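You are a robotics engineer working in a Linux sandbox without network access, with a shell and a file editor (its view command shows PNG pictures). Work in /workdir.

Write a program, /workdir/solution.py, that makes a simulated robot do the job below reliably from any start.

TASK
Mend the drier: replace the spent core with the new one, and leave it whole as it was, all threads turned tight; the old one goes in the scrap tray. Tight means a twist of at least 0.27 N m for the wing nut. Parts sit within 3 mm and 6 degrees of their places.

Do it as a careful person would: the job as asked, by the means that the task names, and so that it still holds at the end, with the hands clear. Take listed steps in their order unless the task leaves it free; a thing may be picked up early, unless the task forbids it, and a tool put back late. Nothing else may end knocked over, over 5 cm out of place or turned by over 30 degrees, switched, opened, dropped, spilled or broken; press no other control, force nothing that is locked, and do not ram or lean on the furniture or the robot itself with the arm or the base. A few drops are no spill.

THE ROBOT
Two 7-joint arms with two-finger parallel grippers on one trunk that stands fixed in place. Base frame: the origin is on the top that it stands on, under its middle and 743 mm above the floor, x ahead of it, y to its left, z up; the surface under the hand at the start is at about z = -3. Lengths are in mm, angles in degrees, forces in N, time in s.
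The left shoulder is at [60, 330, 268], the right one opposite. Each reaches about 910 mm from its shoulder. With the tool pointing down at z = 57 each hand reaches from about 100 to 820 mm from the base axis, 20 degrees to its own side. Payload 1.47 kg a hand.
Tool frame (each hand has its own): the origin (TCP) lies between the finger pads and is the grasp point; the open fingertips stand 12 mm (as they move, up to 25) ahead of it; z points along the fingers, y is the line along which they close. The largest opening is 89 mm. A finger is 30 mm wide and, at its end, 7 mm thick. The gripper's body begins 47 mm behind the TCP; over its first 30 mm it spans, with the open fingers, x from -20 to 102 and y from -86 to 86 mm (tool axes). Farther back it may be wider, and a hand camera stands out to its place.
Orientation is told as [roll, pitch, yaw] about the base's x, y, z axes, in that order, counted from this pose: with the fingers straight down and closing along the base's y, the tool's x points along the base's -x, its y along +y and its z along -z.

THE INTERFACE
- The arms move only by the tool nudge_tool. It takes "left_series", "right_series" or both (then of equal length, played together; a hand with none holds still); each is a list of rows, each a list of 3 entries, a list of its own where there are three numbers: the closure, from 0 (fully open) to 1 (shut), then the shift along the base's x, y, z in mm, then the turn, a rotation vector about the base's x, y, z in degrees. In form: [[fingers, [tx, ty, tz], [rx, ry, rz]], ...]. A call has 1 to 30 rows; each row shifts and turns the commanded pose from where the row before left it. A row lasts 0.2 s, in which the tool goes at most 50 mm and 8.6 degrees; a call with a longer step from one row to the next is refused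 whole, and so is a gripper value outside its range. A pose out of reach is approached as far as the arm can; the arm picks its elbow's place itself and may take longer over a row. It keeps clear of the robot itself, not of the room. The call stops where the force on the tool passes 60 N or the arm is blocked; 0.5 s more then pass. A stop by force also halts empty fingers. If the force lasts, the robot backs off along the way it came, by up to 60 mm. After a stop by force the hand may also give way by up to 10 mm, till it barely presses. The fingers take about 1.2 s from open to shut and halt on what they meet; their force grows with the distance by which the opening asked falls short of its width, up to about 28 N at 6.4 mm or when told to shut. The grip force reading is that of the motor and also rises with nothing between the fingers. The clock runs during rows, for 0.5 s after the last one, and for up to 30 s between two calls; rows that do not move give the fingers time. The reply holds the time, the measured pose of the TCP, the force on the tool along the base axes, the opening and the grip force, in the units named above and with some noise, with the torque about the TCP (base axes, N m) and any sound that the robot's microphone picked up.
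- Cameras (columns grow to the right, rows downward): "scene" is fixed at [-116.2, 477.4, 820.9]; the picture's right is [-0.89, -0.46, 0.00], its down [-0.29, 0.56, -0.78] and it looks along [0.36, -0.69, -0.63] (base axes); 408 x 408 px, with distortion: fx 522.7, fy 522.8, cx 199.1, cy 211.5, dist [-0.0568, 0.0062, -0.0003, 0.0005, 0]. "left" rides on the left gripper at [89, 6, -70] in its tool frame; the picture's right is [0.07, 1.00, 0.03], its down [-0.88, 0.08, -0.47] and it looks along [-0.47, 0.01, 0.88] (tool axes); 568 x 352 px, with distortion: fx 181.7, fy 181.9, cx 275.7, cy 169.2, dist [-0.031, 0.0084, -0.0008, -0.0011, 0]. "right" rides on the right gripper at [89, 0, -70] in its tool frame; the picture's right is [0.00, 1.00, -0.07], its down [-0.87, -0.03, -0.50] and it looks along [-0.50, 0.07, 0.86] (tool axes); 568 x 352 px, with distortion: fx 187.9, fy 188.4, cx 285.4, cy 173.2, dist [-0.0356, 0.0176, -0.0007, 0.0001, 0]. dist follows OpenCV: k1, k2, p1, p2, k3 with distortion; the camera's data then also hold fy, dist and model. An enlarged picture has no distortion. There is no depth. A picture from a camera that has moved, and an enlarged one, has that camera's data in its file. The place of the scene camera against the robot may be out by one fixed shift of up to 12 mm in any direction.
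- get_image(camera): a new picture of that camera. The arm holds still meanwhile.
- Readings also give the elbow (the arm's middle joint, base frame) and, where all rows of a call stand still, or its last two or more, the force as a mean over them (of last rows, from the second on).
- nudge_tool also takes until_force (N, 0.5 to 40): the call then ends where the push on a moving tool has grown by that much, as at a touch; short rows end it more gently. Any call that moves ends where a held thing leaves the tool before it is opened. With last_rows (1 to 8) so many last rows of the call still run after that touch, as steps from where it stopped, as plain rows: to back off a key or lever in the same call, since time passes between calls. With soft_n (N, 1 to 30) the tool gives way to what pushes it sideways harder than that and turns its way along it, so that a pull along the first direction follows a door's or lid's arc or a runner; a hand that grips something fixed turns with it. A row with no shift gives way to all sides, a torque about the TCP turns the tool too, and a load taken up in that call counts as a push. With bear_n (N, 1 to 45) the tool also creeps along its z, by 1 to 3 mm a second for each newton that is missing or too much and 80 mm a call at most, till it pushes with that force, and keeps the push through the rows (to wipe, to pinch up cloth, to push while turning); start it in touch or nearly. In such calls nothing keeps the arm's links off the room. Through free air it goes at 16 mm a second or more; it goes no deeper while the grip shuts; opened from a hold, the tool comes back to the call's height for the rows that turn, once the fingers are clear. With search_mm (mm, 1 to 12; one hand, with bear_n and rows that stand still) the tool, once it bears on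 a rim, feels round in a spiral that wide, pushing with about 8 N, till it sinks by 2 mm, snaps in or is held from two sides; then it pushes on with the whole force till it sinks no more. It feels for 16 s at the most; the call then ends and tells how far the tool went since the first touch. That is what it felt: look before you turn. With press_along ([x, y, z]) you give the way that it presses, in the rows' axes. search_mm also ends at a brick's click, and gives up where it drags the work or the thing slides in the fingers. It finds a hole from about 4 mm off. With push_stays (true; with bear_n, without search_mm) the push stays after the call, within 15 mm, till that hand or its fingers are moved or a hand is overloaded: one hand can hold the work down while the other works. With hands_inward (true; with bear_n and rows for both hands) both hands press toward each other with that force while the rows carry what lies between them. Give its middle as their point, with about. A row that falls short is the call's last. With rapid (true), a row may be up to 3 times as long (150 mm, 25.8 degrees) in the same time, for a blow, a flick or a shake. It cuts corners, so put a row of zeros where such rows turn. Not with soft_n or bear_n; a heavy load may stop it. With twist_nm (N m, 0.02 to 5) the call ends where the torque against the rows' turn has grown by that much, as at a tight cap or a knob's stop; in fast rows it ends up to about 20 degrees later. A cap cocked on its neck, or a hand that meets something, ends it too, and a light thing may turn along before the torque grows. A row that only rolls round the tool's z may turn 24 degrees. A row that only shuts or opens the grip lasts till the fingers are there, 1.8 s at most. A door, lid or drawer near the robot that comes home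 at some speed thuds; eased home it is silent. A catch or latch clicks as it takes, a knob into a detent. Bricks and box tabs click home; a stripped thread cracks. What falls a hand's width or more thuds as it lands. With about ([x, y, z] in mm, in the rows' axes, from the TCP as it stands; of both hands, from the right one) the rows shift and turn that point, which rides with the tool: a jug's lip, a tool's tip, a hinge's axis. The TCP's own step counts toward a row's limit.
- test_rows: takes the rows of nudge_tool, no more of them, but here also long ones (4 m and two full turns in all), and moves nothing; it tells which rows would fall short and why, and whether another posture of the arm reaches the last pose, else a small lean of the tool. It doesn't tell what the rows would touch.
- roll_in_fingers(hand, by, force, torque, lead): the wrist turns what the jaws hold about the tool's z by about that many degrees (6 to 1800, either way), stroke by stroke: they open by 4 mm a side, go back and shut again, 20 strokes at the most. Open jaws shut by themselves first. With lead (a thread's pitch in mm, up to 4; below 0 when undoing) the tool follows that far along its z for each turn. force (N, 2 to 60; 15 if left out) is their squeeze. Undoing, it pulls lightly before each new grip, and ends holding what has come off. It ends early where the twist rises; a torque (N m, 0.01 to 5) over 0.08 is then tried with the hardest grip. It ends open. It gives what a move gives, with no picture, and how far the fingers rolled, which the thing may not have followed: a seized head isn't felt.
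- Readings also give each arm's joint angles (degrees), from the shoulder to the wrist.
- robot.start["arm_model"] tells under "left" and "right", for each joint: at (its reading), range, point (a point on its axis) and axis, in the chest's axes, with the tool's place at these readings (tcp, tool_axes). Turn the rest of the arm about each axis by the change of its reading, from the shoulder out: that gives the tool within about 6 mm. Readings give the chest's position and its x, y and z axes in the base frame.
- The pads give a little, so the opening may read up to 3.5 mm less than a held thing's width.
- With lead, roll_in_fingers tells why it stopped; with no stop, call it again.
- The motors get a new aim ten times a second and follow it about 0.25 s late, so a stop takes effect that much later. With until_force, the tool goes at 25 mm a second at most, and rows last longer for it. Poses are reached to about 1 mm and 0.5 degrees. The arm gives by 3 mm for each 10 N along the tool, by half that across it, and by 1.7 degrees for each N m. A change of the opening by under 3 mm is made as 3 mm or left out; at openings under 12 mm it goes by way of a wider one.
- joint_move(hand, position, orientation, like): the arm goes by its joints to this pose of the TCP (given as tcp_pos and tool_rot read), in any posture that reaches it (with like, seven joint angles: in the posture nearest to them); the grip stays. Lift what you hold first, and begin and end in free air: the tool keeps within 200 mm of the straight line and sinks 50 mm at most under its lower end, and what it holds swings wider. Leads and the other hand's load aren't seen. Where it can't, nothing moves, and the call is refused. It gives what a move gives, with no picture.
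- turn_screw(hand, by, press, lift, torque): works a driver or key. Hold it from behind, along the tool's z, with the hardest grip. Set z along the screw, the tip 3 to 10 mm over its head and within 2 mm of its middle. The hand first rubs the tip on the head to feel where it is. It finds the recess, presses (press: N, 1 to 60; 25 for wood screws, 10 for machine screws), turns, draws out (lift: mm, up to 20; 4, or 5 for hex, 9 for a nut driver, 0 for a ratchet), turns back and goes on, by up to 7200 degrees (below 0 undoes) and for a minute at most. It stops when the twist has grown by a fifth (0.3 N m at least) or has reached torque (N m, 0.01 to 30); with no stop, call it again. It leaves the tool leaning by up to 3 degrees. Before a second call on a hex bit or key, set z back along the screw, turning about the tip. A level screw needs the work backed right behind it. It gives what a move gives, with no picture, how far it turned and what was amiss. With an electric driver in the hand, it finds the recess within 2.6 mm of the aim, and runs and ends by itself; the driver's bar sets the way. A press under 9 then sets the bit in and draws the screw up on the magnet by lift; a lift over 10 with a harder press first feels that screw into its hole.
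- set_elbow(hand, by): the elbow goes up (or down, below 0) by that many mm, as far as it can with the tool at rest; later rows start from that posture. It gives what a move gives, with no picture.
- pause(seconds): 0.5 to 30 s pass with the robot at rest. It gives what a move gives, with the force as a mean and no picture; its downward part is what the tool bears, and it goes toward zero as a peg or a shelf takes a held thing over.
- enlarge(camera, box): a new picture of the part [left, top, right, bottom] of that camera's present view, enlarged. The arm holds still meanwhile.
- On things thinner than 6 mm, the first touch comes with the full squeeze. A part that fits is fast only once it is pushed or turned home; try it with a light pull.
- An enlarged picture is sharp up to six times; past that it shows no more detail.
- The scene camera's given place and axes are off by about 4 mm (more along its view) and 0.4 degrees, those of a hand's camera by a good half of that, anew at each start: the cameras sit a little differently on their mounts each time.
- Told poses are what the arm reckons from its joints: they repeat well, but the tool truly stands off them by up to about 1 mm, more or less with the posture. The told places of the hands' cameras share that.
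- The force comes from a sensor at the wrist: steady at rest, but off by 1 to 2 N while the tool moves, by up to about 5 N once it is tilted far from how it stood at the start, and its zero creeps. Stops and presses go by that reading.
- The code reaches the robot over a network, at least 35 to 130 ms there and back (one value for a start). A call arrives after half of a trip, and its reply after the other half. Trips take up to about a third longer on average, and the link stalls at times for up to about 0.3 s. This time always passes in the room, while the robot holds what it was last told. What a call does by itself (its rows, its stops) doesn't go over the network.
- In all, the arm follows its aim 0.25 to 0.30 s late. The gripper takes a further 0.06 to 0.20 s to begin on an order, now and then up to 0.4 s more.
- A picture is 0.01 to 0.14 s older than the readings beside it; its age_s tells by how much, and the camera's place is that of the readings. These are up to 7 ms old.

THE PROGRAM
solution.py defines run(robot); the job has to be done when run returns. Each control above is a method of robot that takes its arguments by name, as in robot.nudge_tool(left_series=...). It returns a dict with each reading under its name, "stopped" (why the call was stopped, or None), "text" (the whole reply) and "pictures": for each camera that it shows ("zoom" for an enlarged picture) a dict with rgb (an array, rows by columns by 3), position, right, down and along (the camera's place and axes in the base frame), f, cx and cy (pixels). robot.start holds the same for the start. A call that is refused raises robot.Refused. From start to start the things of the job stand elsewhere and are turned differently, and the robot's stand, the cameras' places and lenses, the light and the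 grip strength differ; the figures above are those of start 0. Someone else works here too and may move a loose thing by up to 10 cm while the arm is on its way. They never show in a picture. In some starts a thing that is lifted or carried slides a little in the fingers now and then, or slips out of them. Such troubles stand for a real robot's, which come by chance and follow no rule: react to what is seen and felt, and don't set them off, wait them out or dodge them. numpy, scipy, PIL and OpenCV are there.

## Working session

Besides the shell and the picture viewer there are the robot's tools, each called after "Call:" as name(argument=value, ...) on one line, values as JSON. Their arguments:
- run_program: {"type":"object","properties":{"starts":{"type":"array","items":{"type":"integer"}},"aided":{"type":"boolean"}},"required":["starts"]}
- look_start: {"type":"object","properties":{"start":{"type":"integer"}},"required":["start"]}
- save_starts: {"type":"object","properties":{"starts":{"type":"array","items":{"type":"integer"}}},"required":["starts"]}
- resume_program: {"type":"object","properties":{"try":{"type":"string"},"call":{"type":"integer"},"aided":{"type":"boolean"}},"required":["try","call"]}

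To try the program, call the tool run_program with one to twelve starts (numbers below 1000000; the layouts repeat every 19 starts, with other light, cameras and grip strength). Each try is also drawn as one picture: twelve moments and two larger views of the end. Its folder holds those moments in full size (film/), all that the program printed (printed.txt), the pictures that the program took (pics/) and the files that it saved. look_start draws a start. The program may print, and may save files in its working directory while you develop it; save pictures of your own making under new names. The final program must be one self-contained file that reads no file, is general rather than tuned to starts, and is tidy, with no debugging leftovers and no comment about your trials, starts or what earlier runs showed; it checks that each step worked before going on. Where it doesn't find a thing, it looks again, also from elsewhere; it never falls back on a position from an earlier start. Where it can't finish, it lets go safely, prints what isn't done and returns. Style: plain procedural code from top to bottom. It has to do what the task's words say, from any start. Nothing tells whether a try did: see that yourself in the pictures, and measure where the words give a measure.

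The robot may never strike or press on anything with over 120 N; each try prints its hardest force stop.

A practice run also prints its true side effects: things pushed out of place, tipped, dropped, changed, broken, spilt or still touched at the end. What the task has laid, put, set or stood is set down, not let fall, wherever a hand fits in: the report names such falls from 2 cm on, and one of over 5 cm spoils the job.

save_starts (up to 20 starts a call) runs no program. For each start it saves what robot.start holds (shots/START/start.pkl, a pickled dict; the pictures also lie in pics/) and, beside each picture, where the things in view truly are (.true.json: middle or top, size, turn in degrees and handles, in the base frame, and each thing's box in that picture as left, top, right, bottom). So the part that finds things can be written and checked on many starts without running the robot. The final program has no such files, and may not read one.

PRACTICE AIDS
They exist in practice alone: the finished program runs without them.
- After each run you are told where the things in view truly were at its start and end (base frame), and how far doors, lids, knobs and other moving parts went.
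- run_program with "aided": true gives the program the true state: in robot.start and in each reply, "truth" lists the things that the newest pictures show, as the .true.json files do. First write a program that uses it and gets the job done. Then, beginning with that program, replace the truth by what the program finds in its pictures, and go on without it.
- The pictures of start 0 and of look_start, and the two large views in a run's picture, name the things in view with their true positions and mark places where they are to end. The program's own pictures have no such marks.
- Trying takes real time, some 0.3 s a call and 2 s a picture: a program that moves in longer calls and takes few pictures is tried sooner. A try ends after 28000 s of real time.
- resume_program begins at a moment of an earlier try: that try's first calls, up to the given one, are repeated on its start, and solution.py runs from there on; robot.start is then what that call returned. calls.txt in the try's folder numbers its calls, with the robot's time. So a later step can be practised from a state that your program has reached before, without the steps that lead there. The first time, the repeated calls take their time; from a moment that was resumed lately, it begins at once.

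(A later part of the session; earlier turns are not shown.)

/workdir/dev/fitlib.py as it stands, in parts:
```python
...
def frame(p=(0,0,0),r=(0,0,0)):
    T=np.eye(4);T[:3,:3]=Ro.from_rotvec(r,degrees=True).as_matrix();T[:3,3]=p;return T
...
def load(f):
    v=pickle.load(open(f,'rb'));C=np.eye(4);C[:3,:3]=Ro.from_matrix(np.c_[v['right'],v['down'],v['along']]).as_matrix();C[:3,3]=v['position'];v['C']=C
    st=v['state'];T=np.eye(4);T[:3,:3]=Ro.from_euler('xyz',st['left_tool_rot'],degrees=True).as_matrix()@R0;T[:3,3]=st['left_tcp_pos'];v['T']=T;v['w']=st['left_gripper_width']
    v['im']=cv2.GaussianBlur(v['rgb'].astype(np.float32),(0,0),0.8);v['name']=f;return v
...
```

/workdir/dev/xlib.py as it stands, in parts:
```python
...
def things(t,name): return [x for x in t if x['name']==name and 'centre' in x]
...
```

View /tmp/m.png

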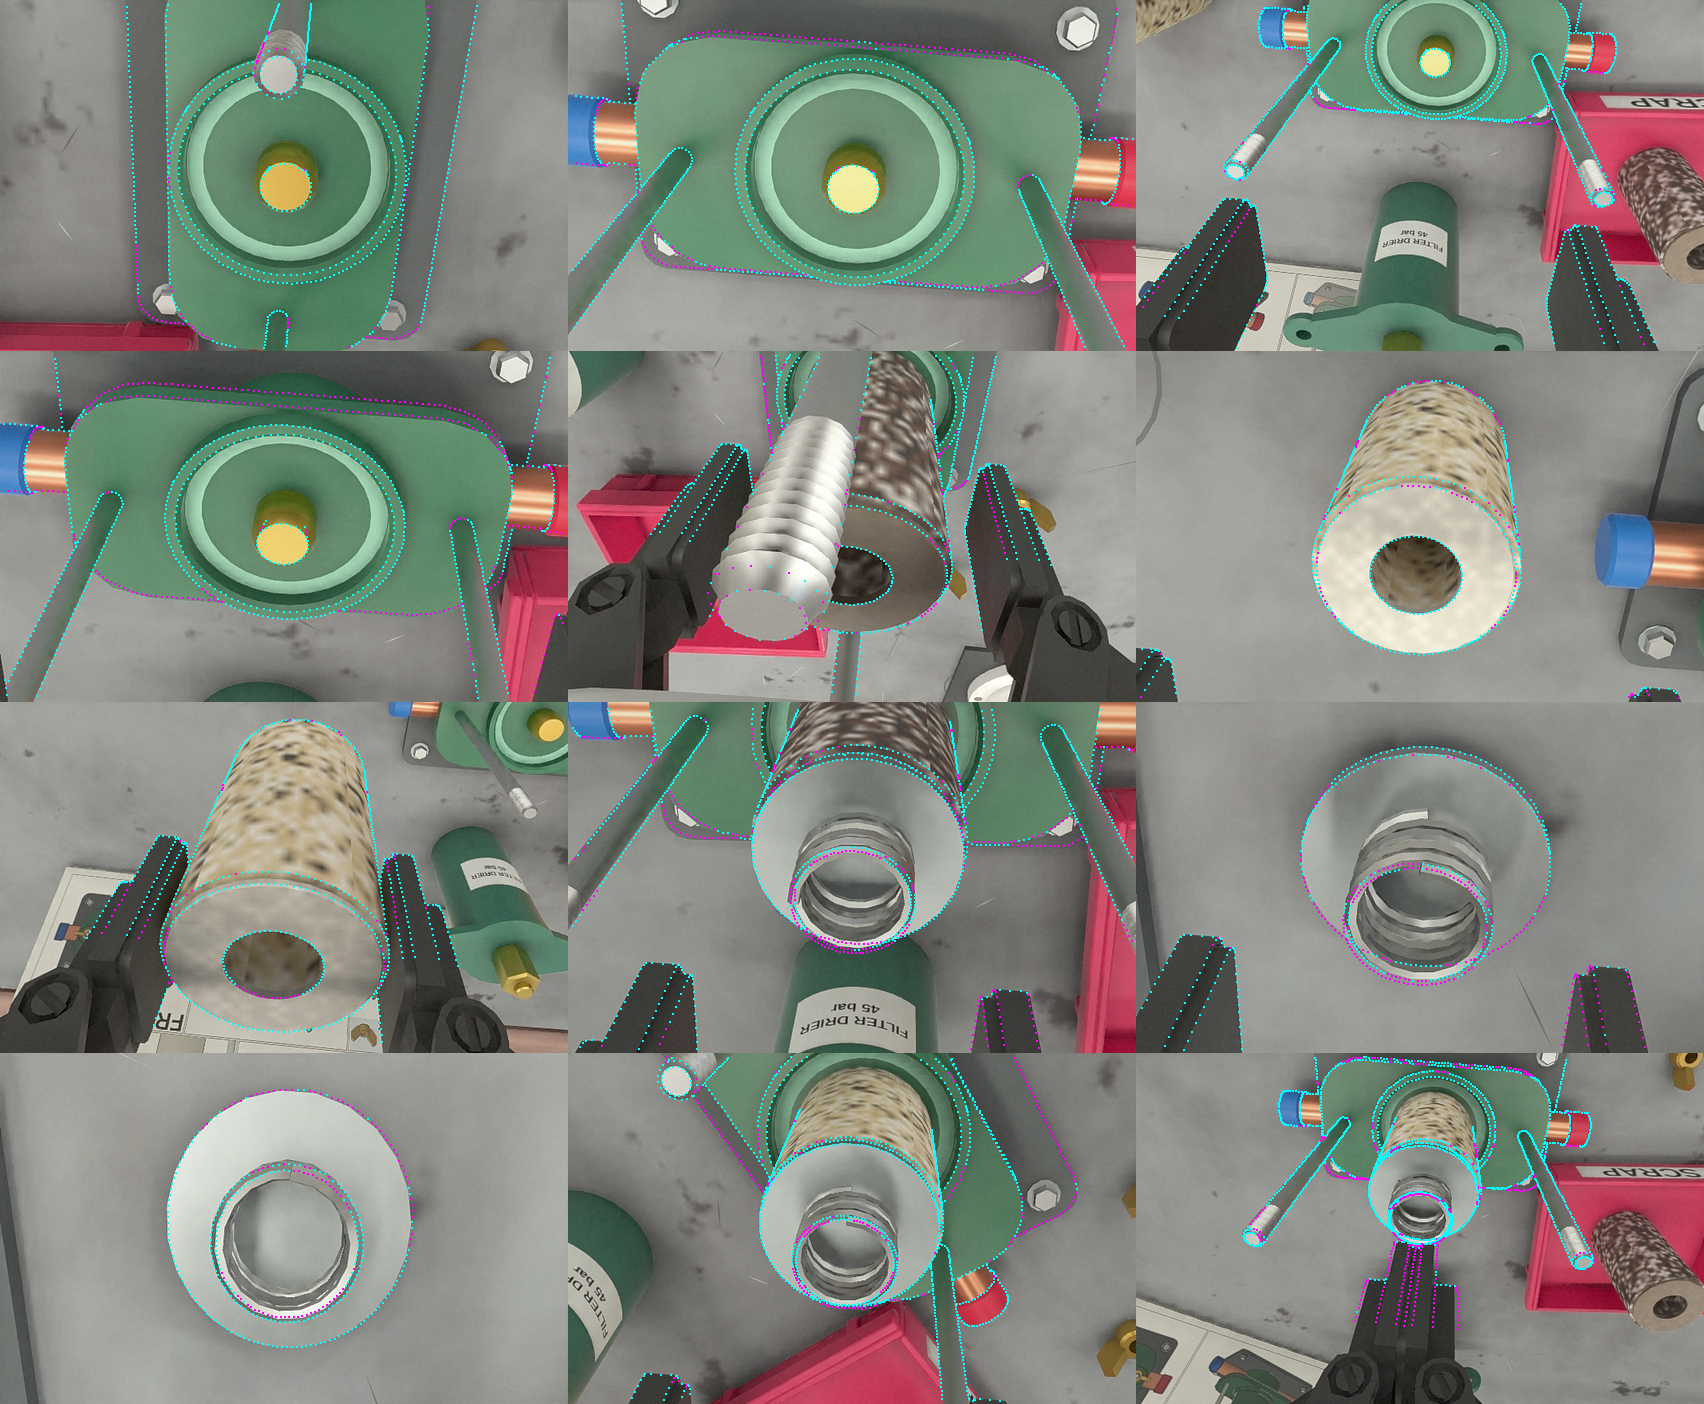

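```bash
cd /workdir && cat > dev/t2.py <<'E'
import json,glob
for s in list(range(21))+[38,57,1000,1001]:
    T={}
    for f in glob.glob('shots/%d/pics/*.true.json'%s):
        d=json.load(open(f));d=d if isinstance(d,list) else d.get('things',d)
        for t in d:
            if 'centre' in t: T[t['name']]=t
    print(s,' | '.join('%s %s %s %s'%(k[:7],[int(x) for x in T[k]['centre']],[int(x) for x in T[k]['size']],int(T[k]['yaw'])) for k in sorted(T) if k not in('wing nut',)))
E
python3 dev/t2.py; python3 - <<'E'
import pickle
d=pickle.load(open('/workdir/shots/0/start.pkl','rb'))
print({k:v for k,v in d['pictures']['left'].items() if k!='rgb'}); print(d['arm_model']['left']['range'])
v=pickle.load(open('/workdir/runs/010_start3/z0.pkl','rb'));print({k:v for k,v in v.items() if k not in('rgb','truth')})
E
```

```text
0 drier s [255, -23, 113] [151, 73, 147] -87 | leaflet [592, -225, 129] [418, 192, 264] -90 | new cor [240, -201, 40] [53, 53, 86] 95 | scrap t [348, 160, 14] [159, 140, 34] -83
1 drier s [167, -75, 110] [146, 71, 142] -84 | leaflet [433, -306, 126] [407, 187, 257] -80 | new cor [63, -168, 39] [51, 51, 83] -174 | scrap t [312, 83, 15] [140, 151, 35] -92
2 drier s [266, -28, 109] [149, 72, 145] -97 | new cor [382, -66, 36] [52, 52, 85] 81 | scrap t [356, 223, 11] [159, 143, 35] -102
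3 drier s [347, -80, 110] [145, 70, 141] -83 | new cor [333, -217, 39] [51, 51, 83] -5 | scrap t [431, 183, 15] [153, 131, 34] -74
4 drier s [335, -53, 103] [145, 71, 142] -86 | new cor [450, 45, 33] [51, 51, 83] 167 | scrap t [228, 129, 9] [154, 142, 37] -40
5 drier s [278, -36, 106] [149, 72, 145] -86 | leaflet [534, -202, 126] [428, 196, 270] -76 | new cor [121, -25, 34] [52, 52, 85] 81 | scrap t [304, 218, 9] [149, 144, 36] -71
6 drier s [306, -5, 108] [146, 71, 142] -96 | leaflet [542, -288, 126] [412, 189, 260] -90 | new cor [260, -168, 37] [51, 51, 83] 17 | scrap t [249, 299, 14] [154, 145, 37] -90
7 drier s [275, -88, 108] [144, 70, 140] -90 | leaflet [506, -259, 133] [432, 198, 273] -100 | new cor [124, -155, 38] [51, 51, 82] 23 | scrap t [199, 151, 14] [145, 146, 34] -137
8 drier s [303, -58, 97] [137, 67, 134] -97 | leaflet [431, -481, 118] [401, 184, 253] -115 | new cor [201, -180, 30] [48, 48, 78] -115 | scrap t [396, 208, 8] [156, 142, 34] -101
9 drier s [245, -89, 108] [143, 69, 139] -89 | leaflet [466, -427, 132] [427, 196, 270] -100 | new cor [83, -137, 38] [50, 50, 82] 137
10 drier s [152, -111, 110] [145, 70, 141] -97 | leaflet [380, -367, 124] [402, 184, 254] -117 | new cor [46, -218, 39] [51, 51, 83] -98 | scrap t [138, 148, 15] [147, 135, 34] -66
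11 drier s [245, -95, 95] [133, 65, 130] -93 | leaflet [457, -477, 125] [421, 193, 266] -93 | new cor [96, -220, 30] [47, 47, 76] -114 | scrap t [304, 161, 10] [161, 150, 37] -90
12 drier s [325, 8, 104] [140, 68, 136] -86 | leaflet [534, -286, 123] [403, 185, 255] -107 | new cor [445, 14, 36] [49, 49, 80] 29 | scrap t [445, 299, 13] [151, 135, 34] -63
13 drier s [282, -25, 100] [139, 67, 135] -94 | new cor [147, -220, 32] [49, 49, 79] -79
14 drier s [254, -97, 108] [144, 70, 140] -92 | leaflet [420, -275, 131] [424, 194, 268] -93 | new cor [100, -42, 38] [51, 51, 82] 151 | scrap t [262, 138, 14] [157, 151, 34] -106
15 drier s [333, -104, 113] [150, 73, 146] -85 | leaflet [522, -329, 121] [391, 179, 247] -93 | new cor [253, -313, 40] [53, 53, 86] -24 | scrap t [421, 125, 14] [143, 141, 35] -99
16 drier s [275, -93, 108] [148, 72, 145] -91 | leaflet [533, -299, 130] [435, 200, 275] -97 | new cor [259, -305, 35] [52, 52, 85] -72 | scrap t [334, 187, 11] [162, 133, 35] -94
17 drier s [216, -118, 109] [146, 71, 142] -85 | new cor [393, -138, 38] [51, 51, 83] 68 | scrap t [367, 108, 14] [148, 135, 37] -59
18 drier s [305, -125, 102] [144, 70, 140] -94 | leaflet [463, -528, 131] [447, 205, 282] -108 | new cor [458, -107, 31] [51, 51, 82] 72 | scrap t [223, 170, 7] [162, 136, 33] -104
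19 drier s [255, -23, 113] [151, 73, 147] -87 | new cor [240, -201, 40] [53, 53, 86] 95 | scrap t [348, 160, 14] [159, 140, 34] -83
20 drier s [167, -75, 110] [146, 71, 142] -84 | leaflet [433, -306, 126] [407, 187, 257] -80 | new cor [63, -168, 39] [51, 51, 83] -174 | scrap t [312, 83, 15] [140, 151, 35] -92
38 drier s [255, -23, 113] [151, 73, 147] -87 | leaflet [592, -225, 129] [418, 192, 264] -90 | new cor [240, -201, 40] [53, 53, 86] 95 | scrap t [348, 160, 14] [159, 140, 34] -83
57 drier s [255, -23, 113] [151, 73, 147] -87 | new cor [240, -201, 40] [53, 53, 86] 95 | scrap t [348, 160, 14] [159, 140, 34] -83
1000 drier s [325, 8, 104] [140, 68, 136] -86 | leaflet [534, -286, 123] [403, 185, 255] -107 | new cor [445, 14, 36] [49, 49, 80] 29 | scrap t [445, 299, 13] [151, 135, 34] -63
1001 drier s [282, -25, 100] [139, 67, 135] -94 | leaflet [502, -418, 131] [438, 201, 277] -106 | new cor [147, -220, 32] [49, 49, 79] -79 | scrap t [444, 176, 9] [157, 133, 33] -100
{'position': array([277.2, 144. , 484.3]), 'right': array([-0.0725,  0.9968, -0.031 ]), 'down': array([0.879 , 0.0786, 0.4703]), 'along': array([ 0.4713,  0.0069, -0.8819]), 'f': 181.7, 'cx': 275.7, 'cy': 169.2, 'fy': 181.9, 'dist': array([-0.031 ,  0.0084, -0.0008, -0.0011,  0.    ]), 'model': 'radial', 'age_s': 0.029}
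[[-175.0, 175.0], [-116.0, 118.0], [-175.0, 175.0], [-3.0, 181.0], [-175.0, 175.0], [-95.0, 178.0], [-175.0, 175.0]]
{'position': array([343.4,  13.1, 306.8]), 'right': array([ 0.9943,  0.0509, -0.094 ]), 'down': array([ 0.0878, -0.8913,  0.4448]), 'along': array([-0.0611, -0.4505, -0.8907]), 'f': 364.4, 'cx': 256.4, 'cy': 136.5, 'age_s': 0.111, 'state': {'stopped': None, 'text': "clock: 10.9\nleft_tcp_pos: [346.8, -79.7, 239.5]\nleft_tool_rot: [0.1, 0.0, -90.3]\nleft_contact_force: [-0.1, -0.1, -0.1]\nleft_ft_torque: [0.01, -0.03, 0.01]\nleft_gripper_width: 88.8\nleft_grasp_force: 0.1\nleft_joint angles: [22.5, 6.3, 34.0, 108.7, -3.9, 66.0, 147.6]\nleft_elbow: [119.0, 273.9, 553.8]\nright_tcp_pos: [439.8, -714.8, 420.4]\nright_tool_rot: [0.1, 0.0, -44.9]\nright_contact_force: [0.0, 0.1, -0.1]\nright_ft_torque: [-0.04, 0.0, 0.01]\nright_gripper_width: 88.8\nright_grasp_force: 0.0\nright_joint angles: [90.8, -39.1, -95.0, 59.0, -42.1, 110.6, -158.5]\nright_elbow: [115.0, -517.8, 491.9]\nleft joints allow a turn about the tool's z of: [360.0, -20.0]\nchest position: [-0.2, -0.1, 268.1]\nchest axes: [[1.0, 0.0, 0.0], [0.0, 1.0, 0.0], [0.0, 0.0, 1.0]]", 'clock': 10.9, 'left_tcp_pos': [346.8, -79.7, 239.5], 'left_tool_rot': [0.1, 0.0, -90.3], 'left_contact_force': [-0.1, -0.1, -0.1], 'left_ft_torque': [0.01, -0.03, 0.01], 'left_gripper_width': 88.8, 'left_grasp_force': 0.1, 'left_joint angles': [22.5, 6.3, 34.0, 108.7, -3.9, 66.0, 147.6], 'left_elbow': [119.0, 273.9, 553.8], 'right_tcp_pos': [439.8, -714.8, 420.4], 'right_tool_rot': [0.1, 0.0, -44.9], 'right_contact_force': [0.0, 0.1, -0.1], 'right_ft_torque': [-0.04, 0.0, 0.01], 'right_gripper_width': 88.8, 'right_grasp_force': 0.0, 'right_joint angles': [90.8, -39.1, -95.0, 59.0, -42.1, 110.6, -158.5], 'right_elbow': [115.0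, -517.8, 491.9], "left joints allow a turn about the tool's z of": [360.0, -20.0], 'chest position': [-0.2, -0.1, 268.1], 'chest axes': [[1.0, 0.0, 0.0], [0.0, 1.0, 0.0], [0.0, 0.0, 1.0]]}}
```

```bash
cd /workdir && cat > src/a_shapes.py <<'E'
"""Replace the spent core of a filter drier.

The left hand does the work and its camera does the looking. Every thing is a set of convex
solids. The edges of these solids are fitted to the pictures, and the same solids keep the hand
clear of the things. Lengths are in mm and angles in degrees; a pose is a 4 x 4 matrix.
"""
import re
from itertools import product
from types import SimpleNamespace

import cv2
import numpy as np
from numpy.linalg import inv, norm
from scipy.spatial import ConvexHull
from scipy.spatial.transform import Rotation

UP = np.array([0.0, 0.0, 1.0])

# The drier at its nominal size; heights count from the seat that core and shell stand on.
SEAT_HEIGHT = 43.0
ROD_SPREAD = 62.3
ROD_TOP = 130.0
FLANGE_TOP = 119.3
CORE_LENGTH = 86.4
PEG_LENGTH = 9.0
PITCH = 1.5

# Colours as (hue, tolerance of the hue, least saturation).
GREEN = (145, 35, 0.3)
RED = (355, 30, 0.55)
BRASS = (43, 18, 0.55)
CREAM = (43, 25, 0.16)
BROWN = (28, 30, 0.22)

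work = SimpleNamespace()


class Trouble(Exception):
    """The job cannot go on."""


# ---------------------------------------------------------------- geometry

def pose(at=(0, 0, 0), turn=(0, 0, 0)):
    matrix = np.eye(4)
    matrix[:3, :3] = cv2.Rodrigues(np.radians(turn))[0]
    matrix[:3, 3] = at
    return matrix


def yawed(angle):
    return pose(turn=UP * angle)


def raised(matrix, by):
    return pose(UP * by) @ matrix


def apply(matrix, points):
    return points @ matrix[:3, :3].T + matrix[:3, 3]


def unit(vectors):
    return vectors / (norm(vectors, axis=-1, keepdims=True) + 1e-12)


def turn_of(matrix):
    return Rotation.from_matrix(matrix[:3, :3]).as_rotvec(degrees=True)


def tilt_of(matrix):
    return np.degrees(np.arccos(np.clip(matrix[2, 2], -1, 1)))


def bearing(vector):
    return np.degrees(np.arctan2(vector[1], vector[0]))


def wrapped(angle, period=360):
    return (angle + period / 2) % period - period / 2


def box(xs, ys, zs):
    return np.array(list(product(xs, ys, zs)), float)


def ring(radius, z, x=0.0, y=0.0, sides=24):
    angles = np.linspace(0, 2 * np.pi, sides + 1)
    return np.c_[x + radius * np.sin(angles), y + radius * np.cos(angles), np.full(sides + 1, z)]


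def lathe(profile, x=0.0, y=0.0, sides=24):
    return np.vstack([ring(radius, z, x, y, sides)[:-1] for radius, z in profile])


def cylinder(radius, zs, x=0.0, y=0.0, sides=24):
    return lathe([(radius, z) for z in zs], x, y, sides)


def slab(half_x, half_y, corner, zs):
    centres = product((corner - half_x, half_x - corner), (corner - half_y, half_y - corner))
    return np.vstack([cylinder(corner, zs, x, y, 20) for x, y in centres])


def planes_of(solid):
    return np.unique(ConvexHull(solid).equations.round(5), axis=0)


def distance(hulls, points):
    """How far each point lies at least from the nearest solid; below zero inside."""
    return np.min([(points @ hull[:, :3].T + hull[:, 3]).max(1) for hull in hulls], axis=0)


def hidden(hulls, points, eye):
    """Which points the solids hide from the eye."""
    rays = eye - points
    covered = np.zeros(len(points), bool)
    for hull in hulls:
        rate = rays @ hull[:, :3].T + 1e-9
        crossing = -(points @ hull[:, :3].T + hull[:, 3] + 0.05) / rate
        covered |= np.where(rate < 0, crossing, 0.004).max(1) < np.where(rate > 0, crossing, 1).min(1)
    return covered


def surface(solid, spacing):
    """Points all over a solid's faces."""
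    points = []
    for corners in solid[ConvexHull(solid).simplices]:
        steps = int(norm(corners - np.roll(corners, 1, 0), axis=1).max() / spacing) + 1
        a, b = np.triu_indices(steps + 1)
        points.append(np.c_[a, b - a, steps - b] @ corners / steps)
    points = np.vstack([solid] + points)
    return points[np.unique((points / spacing).round(), axis=0, return_index=True)[1]]


def make_shape(solids, spacing, lines=(), fillers=()):
    """Edge samples and surface points of convex solids.

    Lines are drawn on the faces, each as (points, normals); fillers take up room but show no edge.
    """
    edges = []
    for solid in solids:
        hull = ConvexHull(solid)
        normals = hull.equations[:, :3]
        for face, corner in product(range(len(normals)), range(3)):
            other = hull.neighbors[face, corner]
            flatness = normals[face] @ normals[other]
            if other > face and flatness < 0.9999:
                start, end = solid[np.delete(hull.simplices[face], corner)]
                edges.append((start, end, normals[face], normals[other], flatness < 0.92))
    for points, normals in lines:
        normals = np.broadcast_to(normals, points.shape)
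        edges += [(start, end, n, n, True) for start, end, n in zip(points, points[1:], normals)]
    samples = []
    for start, end, left, right, sharp in edges:
        length = norm(end - start) / spacing
        count = max(1, round(length))
        for share in (np.arange(count) + 0.5) / count:
            samples.append(np.r_[start + share * (end - start), unit(end - start), left, right, sharp, length / count])
    solids = list(solids) + list(fillers)
    hulls = [planes_of(solid) for solid in solids]
    samples, corners = np.array(samples), np.vstack(solids)
    samples = samples[distance(hulls, samples[:, :3] + 0.2 * (samples[:, 6:9] + samples[:, 9:12])) > 0.01]
    touched = sum(distance([hull], samples[:, :3]) < 0.05 for hull in hulls)
    samples = samples[touched < 2]
    centre = (corners.min(0) + corners.max(0)) / 2
    return SimpleNamespace(
        points=samples[:, :3], tangents=samples[:, 3:6], left=samples[:, 6:9], right=samples[:, 9:12],
        sharp=samples[:, 12] > 0, weights=samples[:, 13], hulls=hulls, corners=corners, centre=centre,
        radius=norm(corners - centre, axis=1).max(), outlines={},
        cloud=np.vstack([surface(solid, 2.5 * spacing) for solid in solids]))


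# ---------------------------------------------------------------- the things and the hand

def nut_shape():
    """The wings lie along x."""
    wing = [(6.6, 2.1), (13.2, 3.9), (21, 12.3), (21, 22.9), (16.1, 26.2), (6.6, 15.4)]
    wings = [np.vstack([box([side * x], [-2.7, 2.7], [z]) for x, z in wing]) for side in (-1, 1)]
    hub = lathe([(9.1, 0), (8.9, 11.5), (7.7, 13.3)])
    return make_shape([hub] + wings, 0.8, [(ring(4.35, 13.3), UP), (ring(4.35, 0), -UP)])


def shell_shape():
    """The ears lie along x; two flats of the hexagon face them."""
    flange = (113.4, FLANGE_TOP)
    hexagon = lathe([(13.6, FLANGE_TOP), (13.6, 145)], sides=6)
    solids = [cylinder(35.5, (0, flange[0]), sides=40), cylinder(36.4, flange, sides=40), hexagon,
              cylinder(6.4, (145, 151.5))]
    lines = [(ring(32.5, 0), -UP)]
    for side in (-1, 1):
        solids.append(cylinder(13.7, flange, side * ROD_SPREAD))
        solids.append(np.vstack([box([side * 24], [-24.3, 24.3], flange), box([side * 62], [-11.2, 11.2], flange)]))
        lines.append((ring(4.7, FLANGE_TOP, side * ROD_SPREAD), UP))
        arc = np.radians(np.r_[-43.5:43.5:13j, 43.5:-43.5:13j, -43.5])
        outward = np.c_[np.sin(arc), side * np.cos(arc), 0 * arc]
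        label = 35.8 * outward + np.outer([48.1] * 13 + [81.4] * 13 + [48.1], UP)
        lines.append((label, outward))
    return make_shape(solids, 2, lines)


def core_shape():
    body = cylinder(26.7, (0.8, CORE_LENGTH - 0.8), sides=32)
    return make_shape([body], 1.5, [(ring(11.7, CORE_LENGTH), UP), (ring(11.7, 0), -UP)])


def plate_shape():
    """A disc with the peg below and the spring above."""
    solids = [cylinder(10.5, (0, PEG_LENGTH)), cylinder(25.7, (PEG_LENGTH, 12.8), sides=32), cylinder(14, (12.8, 32))]
    return make_shape(solids, 1, [(ring(11.3, 32), UP)])


def base_shape():
    """The rods and the pipes lie along x."""
    solids = [slab(92.4, 65.3, 13.7, (-SEAT_HEIGHT, -39.6)), slab(77.7, 43.6, 27, (-9, -0.5)),
              cylinder(41.4, (-0.5, 8.3), sides=40), lathe([(10.5, 8.3), (8.6, 17)])]
    for side in (-1, 1):
        solids.append(lathe([(4.05, -0.5), (4.05, 128.6), (3, ROD_TOP)], side * ROD_SPREAD, sides=20))
        along_x = pose((0, 0, -22.7), (0, side * 90, 0))
        solids += [apply(along_x, cylinder(12.7, (96.8, 111.4))), apply(along_x, cylinder(11, (30, 96.8)))]
    return make_shape(solids, 2, [(ring(37.9, 8.3, sides=40), UP)], [cylinder(36, (-39.6, -9))])


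def tray_shape():
    walls = [box([side * 75, side * 71], [-71, 71], [0, 35]) for side in (-1, 1)]
    walls += [box([-75, 75], [side * 75, side * 71], [0, 35]) for side in (-1, 1)]
    floor = box([-70.5, 70.5], [-70.5, 70.5], [4.2])[[0, 1, 3, 2, 0]]
    return make_shape(walls, 2.5, [(floor, UP)], [box([-70, 70], [-70, 70], [0, 4])])


def leaflet_shape():
    """A folded card that stands like a tent, its ridge along x."""
    return make_shape([np.vstack([box([-209, 209], [-96, 96], [0]), box([-209, 209], [0], [264])])], 4)


def finger_advance(opening):
    """How far the linkage has carried the fingers forward at this opening."""
    return np.sqrt(55 ** 2 - (opening / 2 - 9.03) ** 2) - 42.04


def finger_poses(opening):
    return [yawed(angle) @ pose((0, opening / 2, finger_advance(opening))) for angle in (0, 180)]


def finger_shape():
    """Pad, plate and rib; y counts outward from the pad's face."""
    solids = []
    for half, tip, corner, ys in (14.6, 10.6, 2.5, (0, 1.95)), (15.9, 11.3, 3, (1.95, 6.9)), (7.8, 4.9, 7.3, (6.9, 13.9)):
        solids.append(slab(half, 20, corner, ys)[:, [0, 2, 1]] + UP * (tip - 20))
    link = np.vstack([box([-10, 10], [12], [-60, -25]), box([-10, 10], [45], [-75, -45])])
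    return make_shape(solids, 1.5, fillers=[box([-17, 17], [-1, 18], [-60, -24]), link])


def hand_solids(opening):
    """The room that hand and wrist take up, in the tool's frame."""
    face, tip, elbow = opening / 2, finger_advance(opening), 53 + 0.39 * opening
    solids = []
    for side in np.array([1, 1, 1]), np.array([1, -1, 1]):
        solids += [side * box([-16, 16], [face, face + 7], [tip - 30, tip + 11.3]),
                   side * box([-8, 8], [face, face + 14], [tip - 30, tip + 5]),
                   side * box([-17, 17], [face, face + 18], [tip - 45, tip - 24]),
                   side * np.vstack([box([-10, 10], [face + 14], [-80, tip - 22]), box([-10, 10], [elbow], [-80, -35])])]
    camera = box([-10, 22], [-18, 18], [-32, 8]) + work.mount[:3, 3]
    return solids + [np.vstack([box([-23, 23], [-52, 52], [-47]), box([-38, 38], [-52, 52], [-155, -85])]),
                     np.vstack([camera, box([25], [-12, 12], [-100, -65])]),
                     box([-56, 0], [-25, 25], [-122, -83]),
                     cylinder(48, (-300, -155), sides=8)]


def robot_cloud():
    """Points on the arms' pedestals and on the camera mast between them."""
    solids = [cylinder(56, (0, 105), -5), box([-110, -5], [-28, 28], [0, 170])]
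    for y in (-330, 330):
        solids += [cylinder(66, (0, 330), 60, y), box([-25, 145], [y - 85, y + 85], [0, 8])]
    return np.vstack([surface(solid, 10) for solid in solids])


def make_thing(name, shape, colour=None, rests=((0, 0, 0),), period=180, size=1.0):
    """Rests are the ways it can lie on a table; period is the yaw after which it looks the same upright."""
    thing = SimpleNamespace(name=name, shape=shape, colour=colour, rests=rests, period=period,
                            size=np.full(3, size), pose=None)
    work.things.append(thing)
    return thing


def sized(thing, at=None):
    """The matrix that takes a thing's shape into the room."""
    return (thing.pose if at is None else at) @ np.diag([*thing.size, 1])


def middle(thing, at=None):
    return apply(sized(thing, at), thing.shape.centre)


def lowest(thing, at=None):
    return apply(sized(thing, at), thing.shape.corners)[:, 2].min()


def others(*things):
    """All further things whose places are known."""
    return [other for other in work.things if other.pose is not None and all(other is not thing for thing in things)]
E
```

```text
(no output)
```

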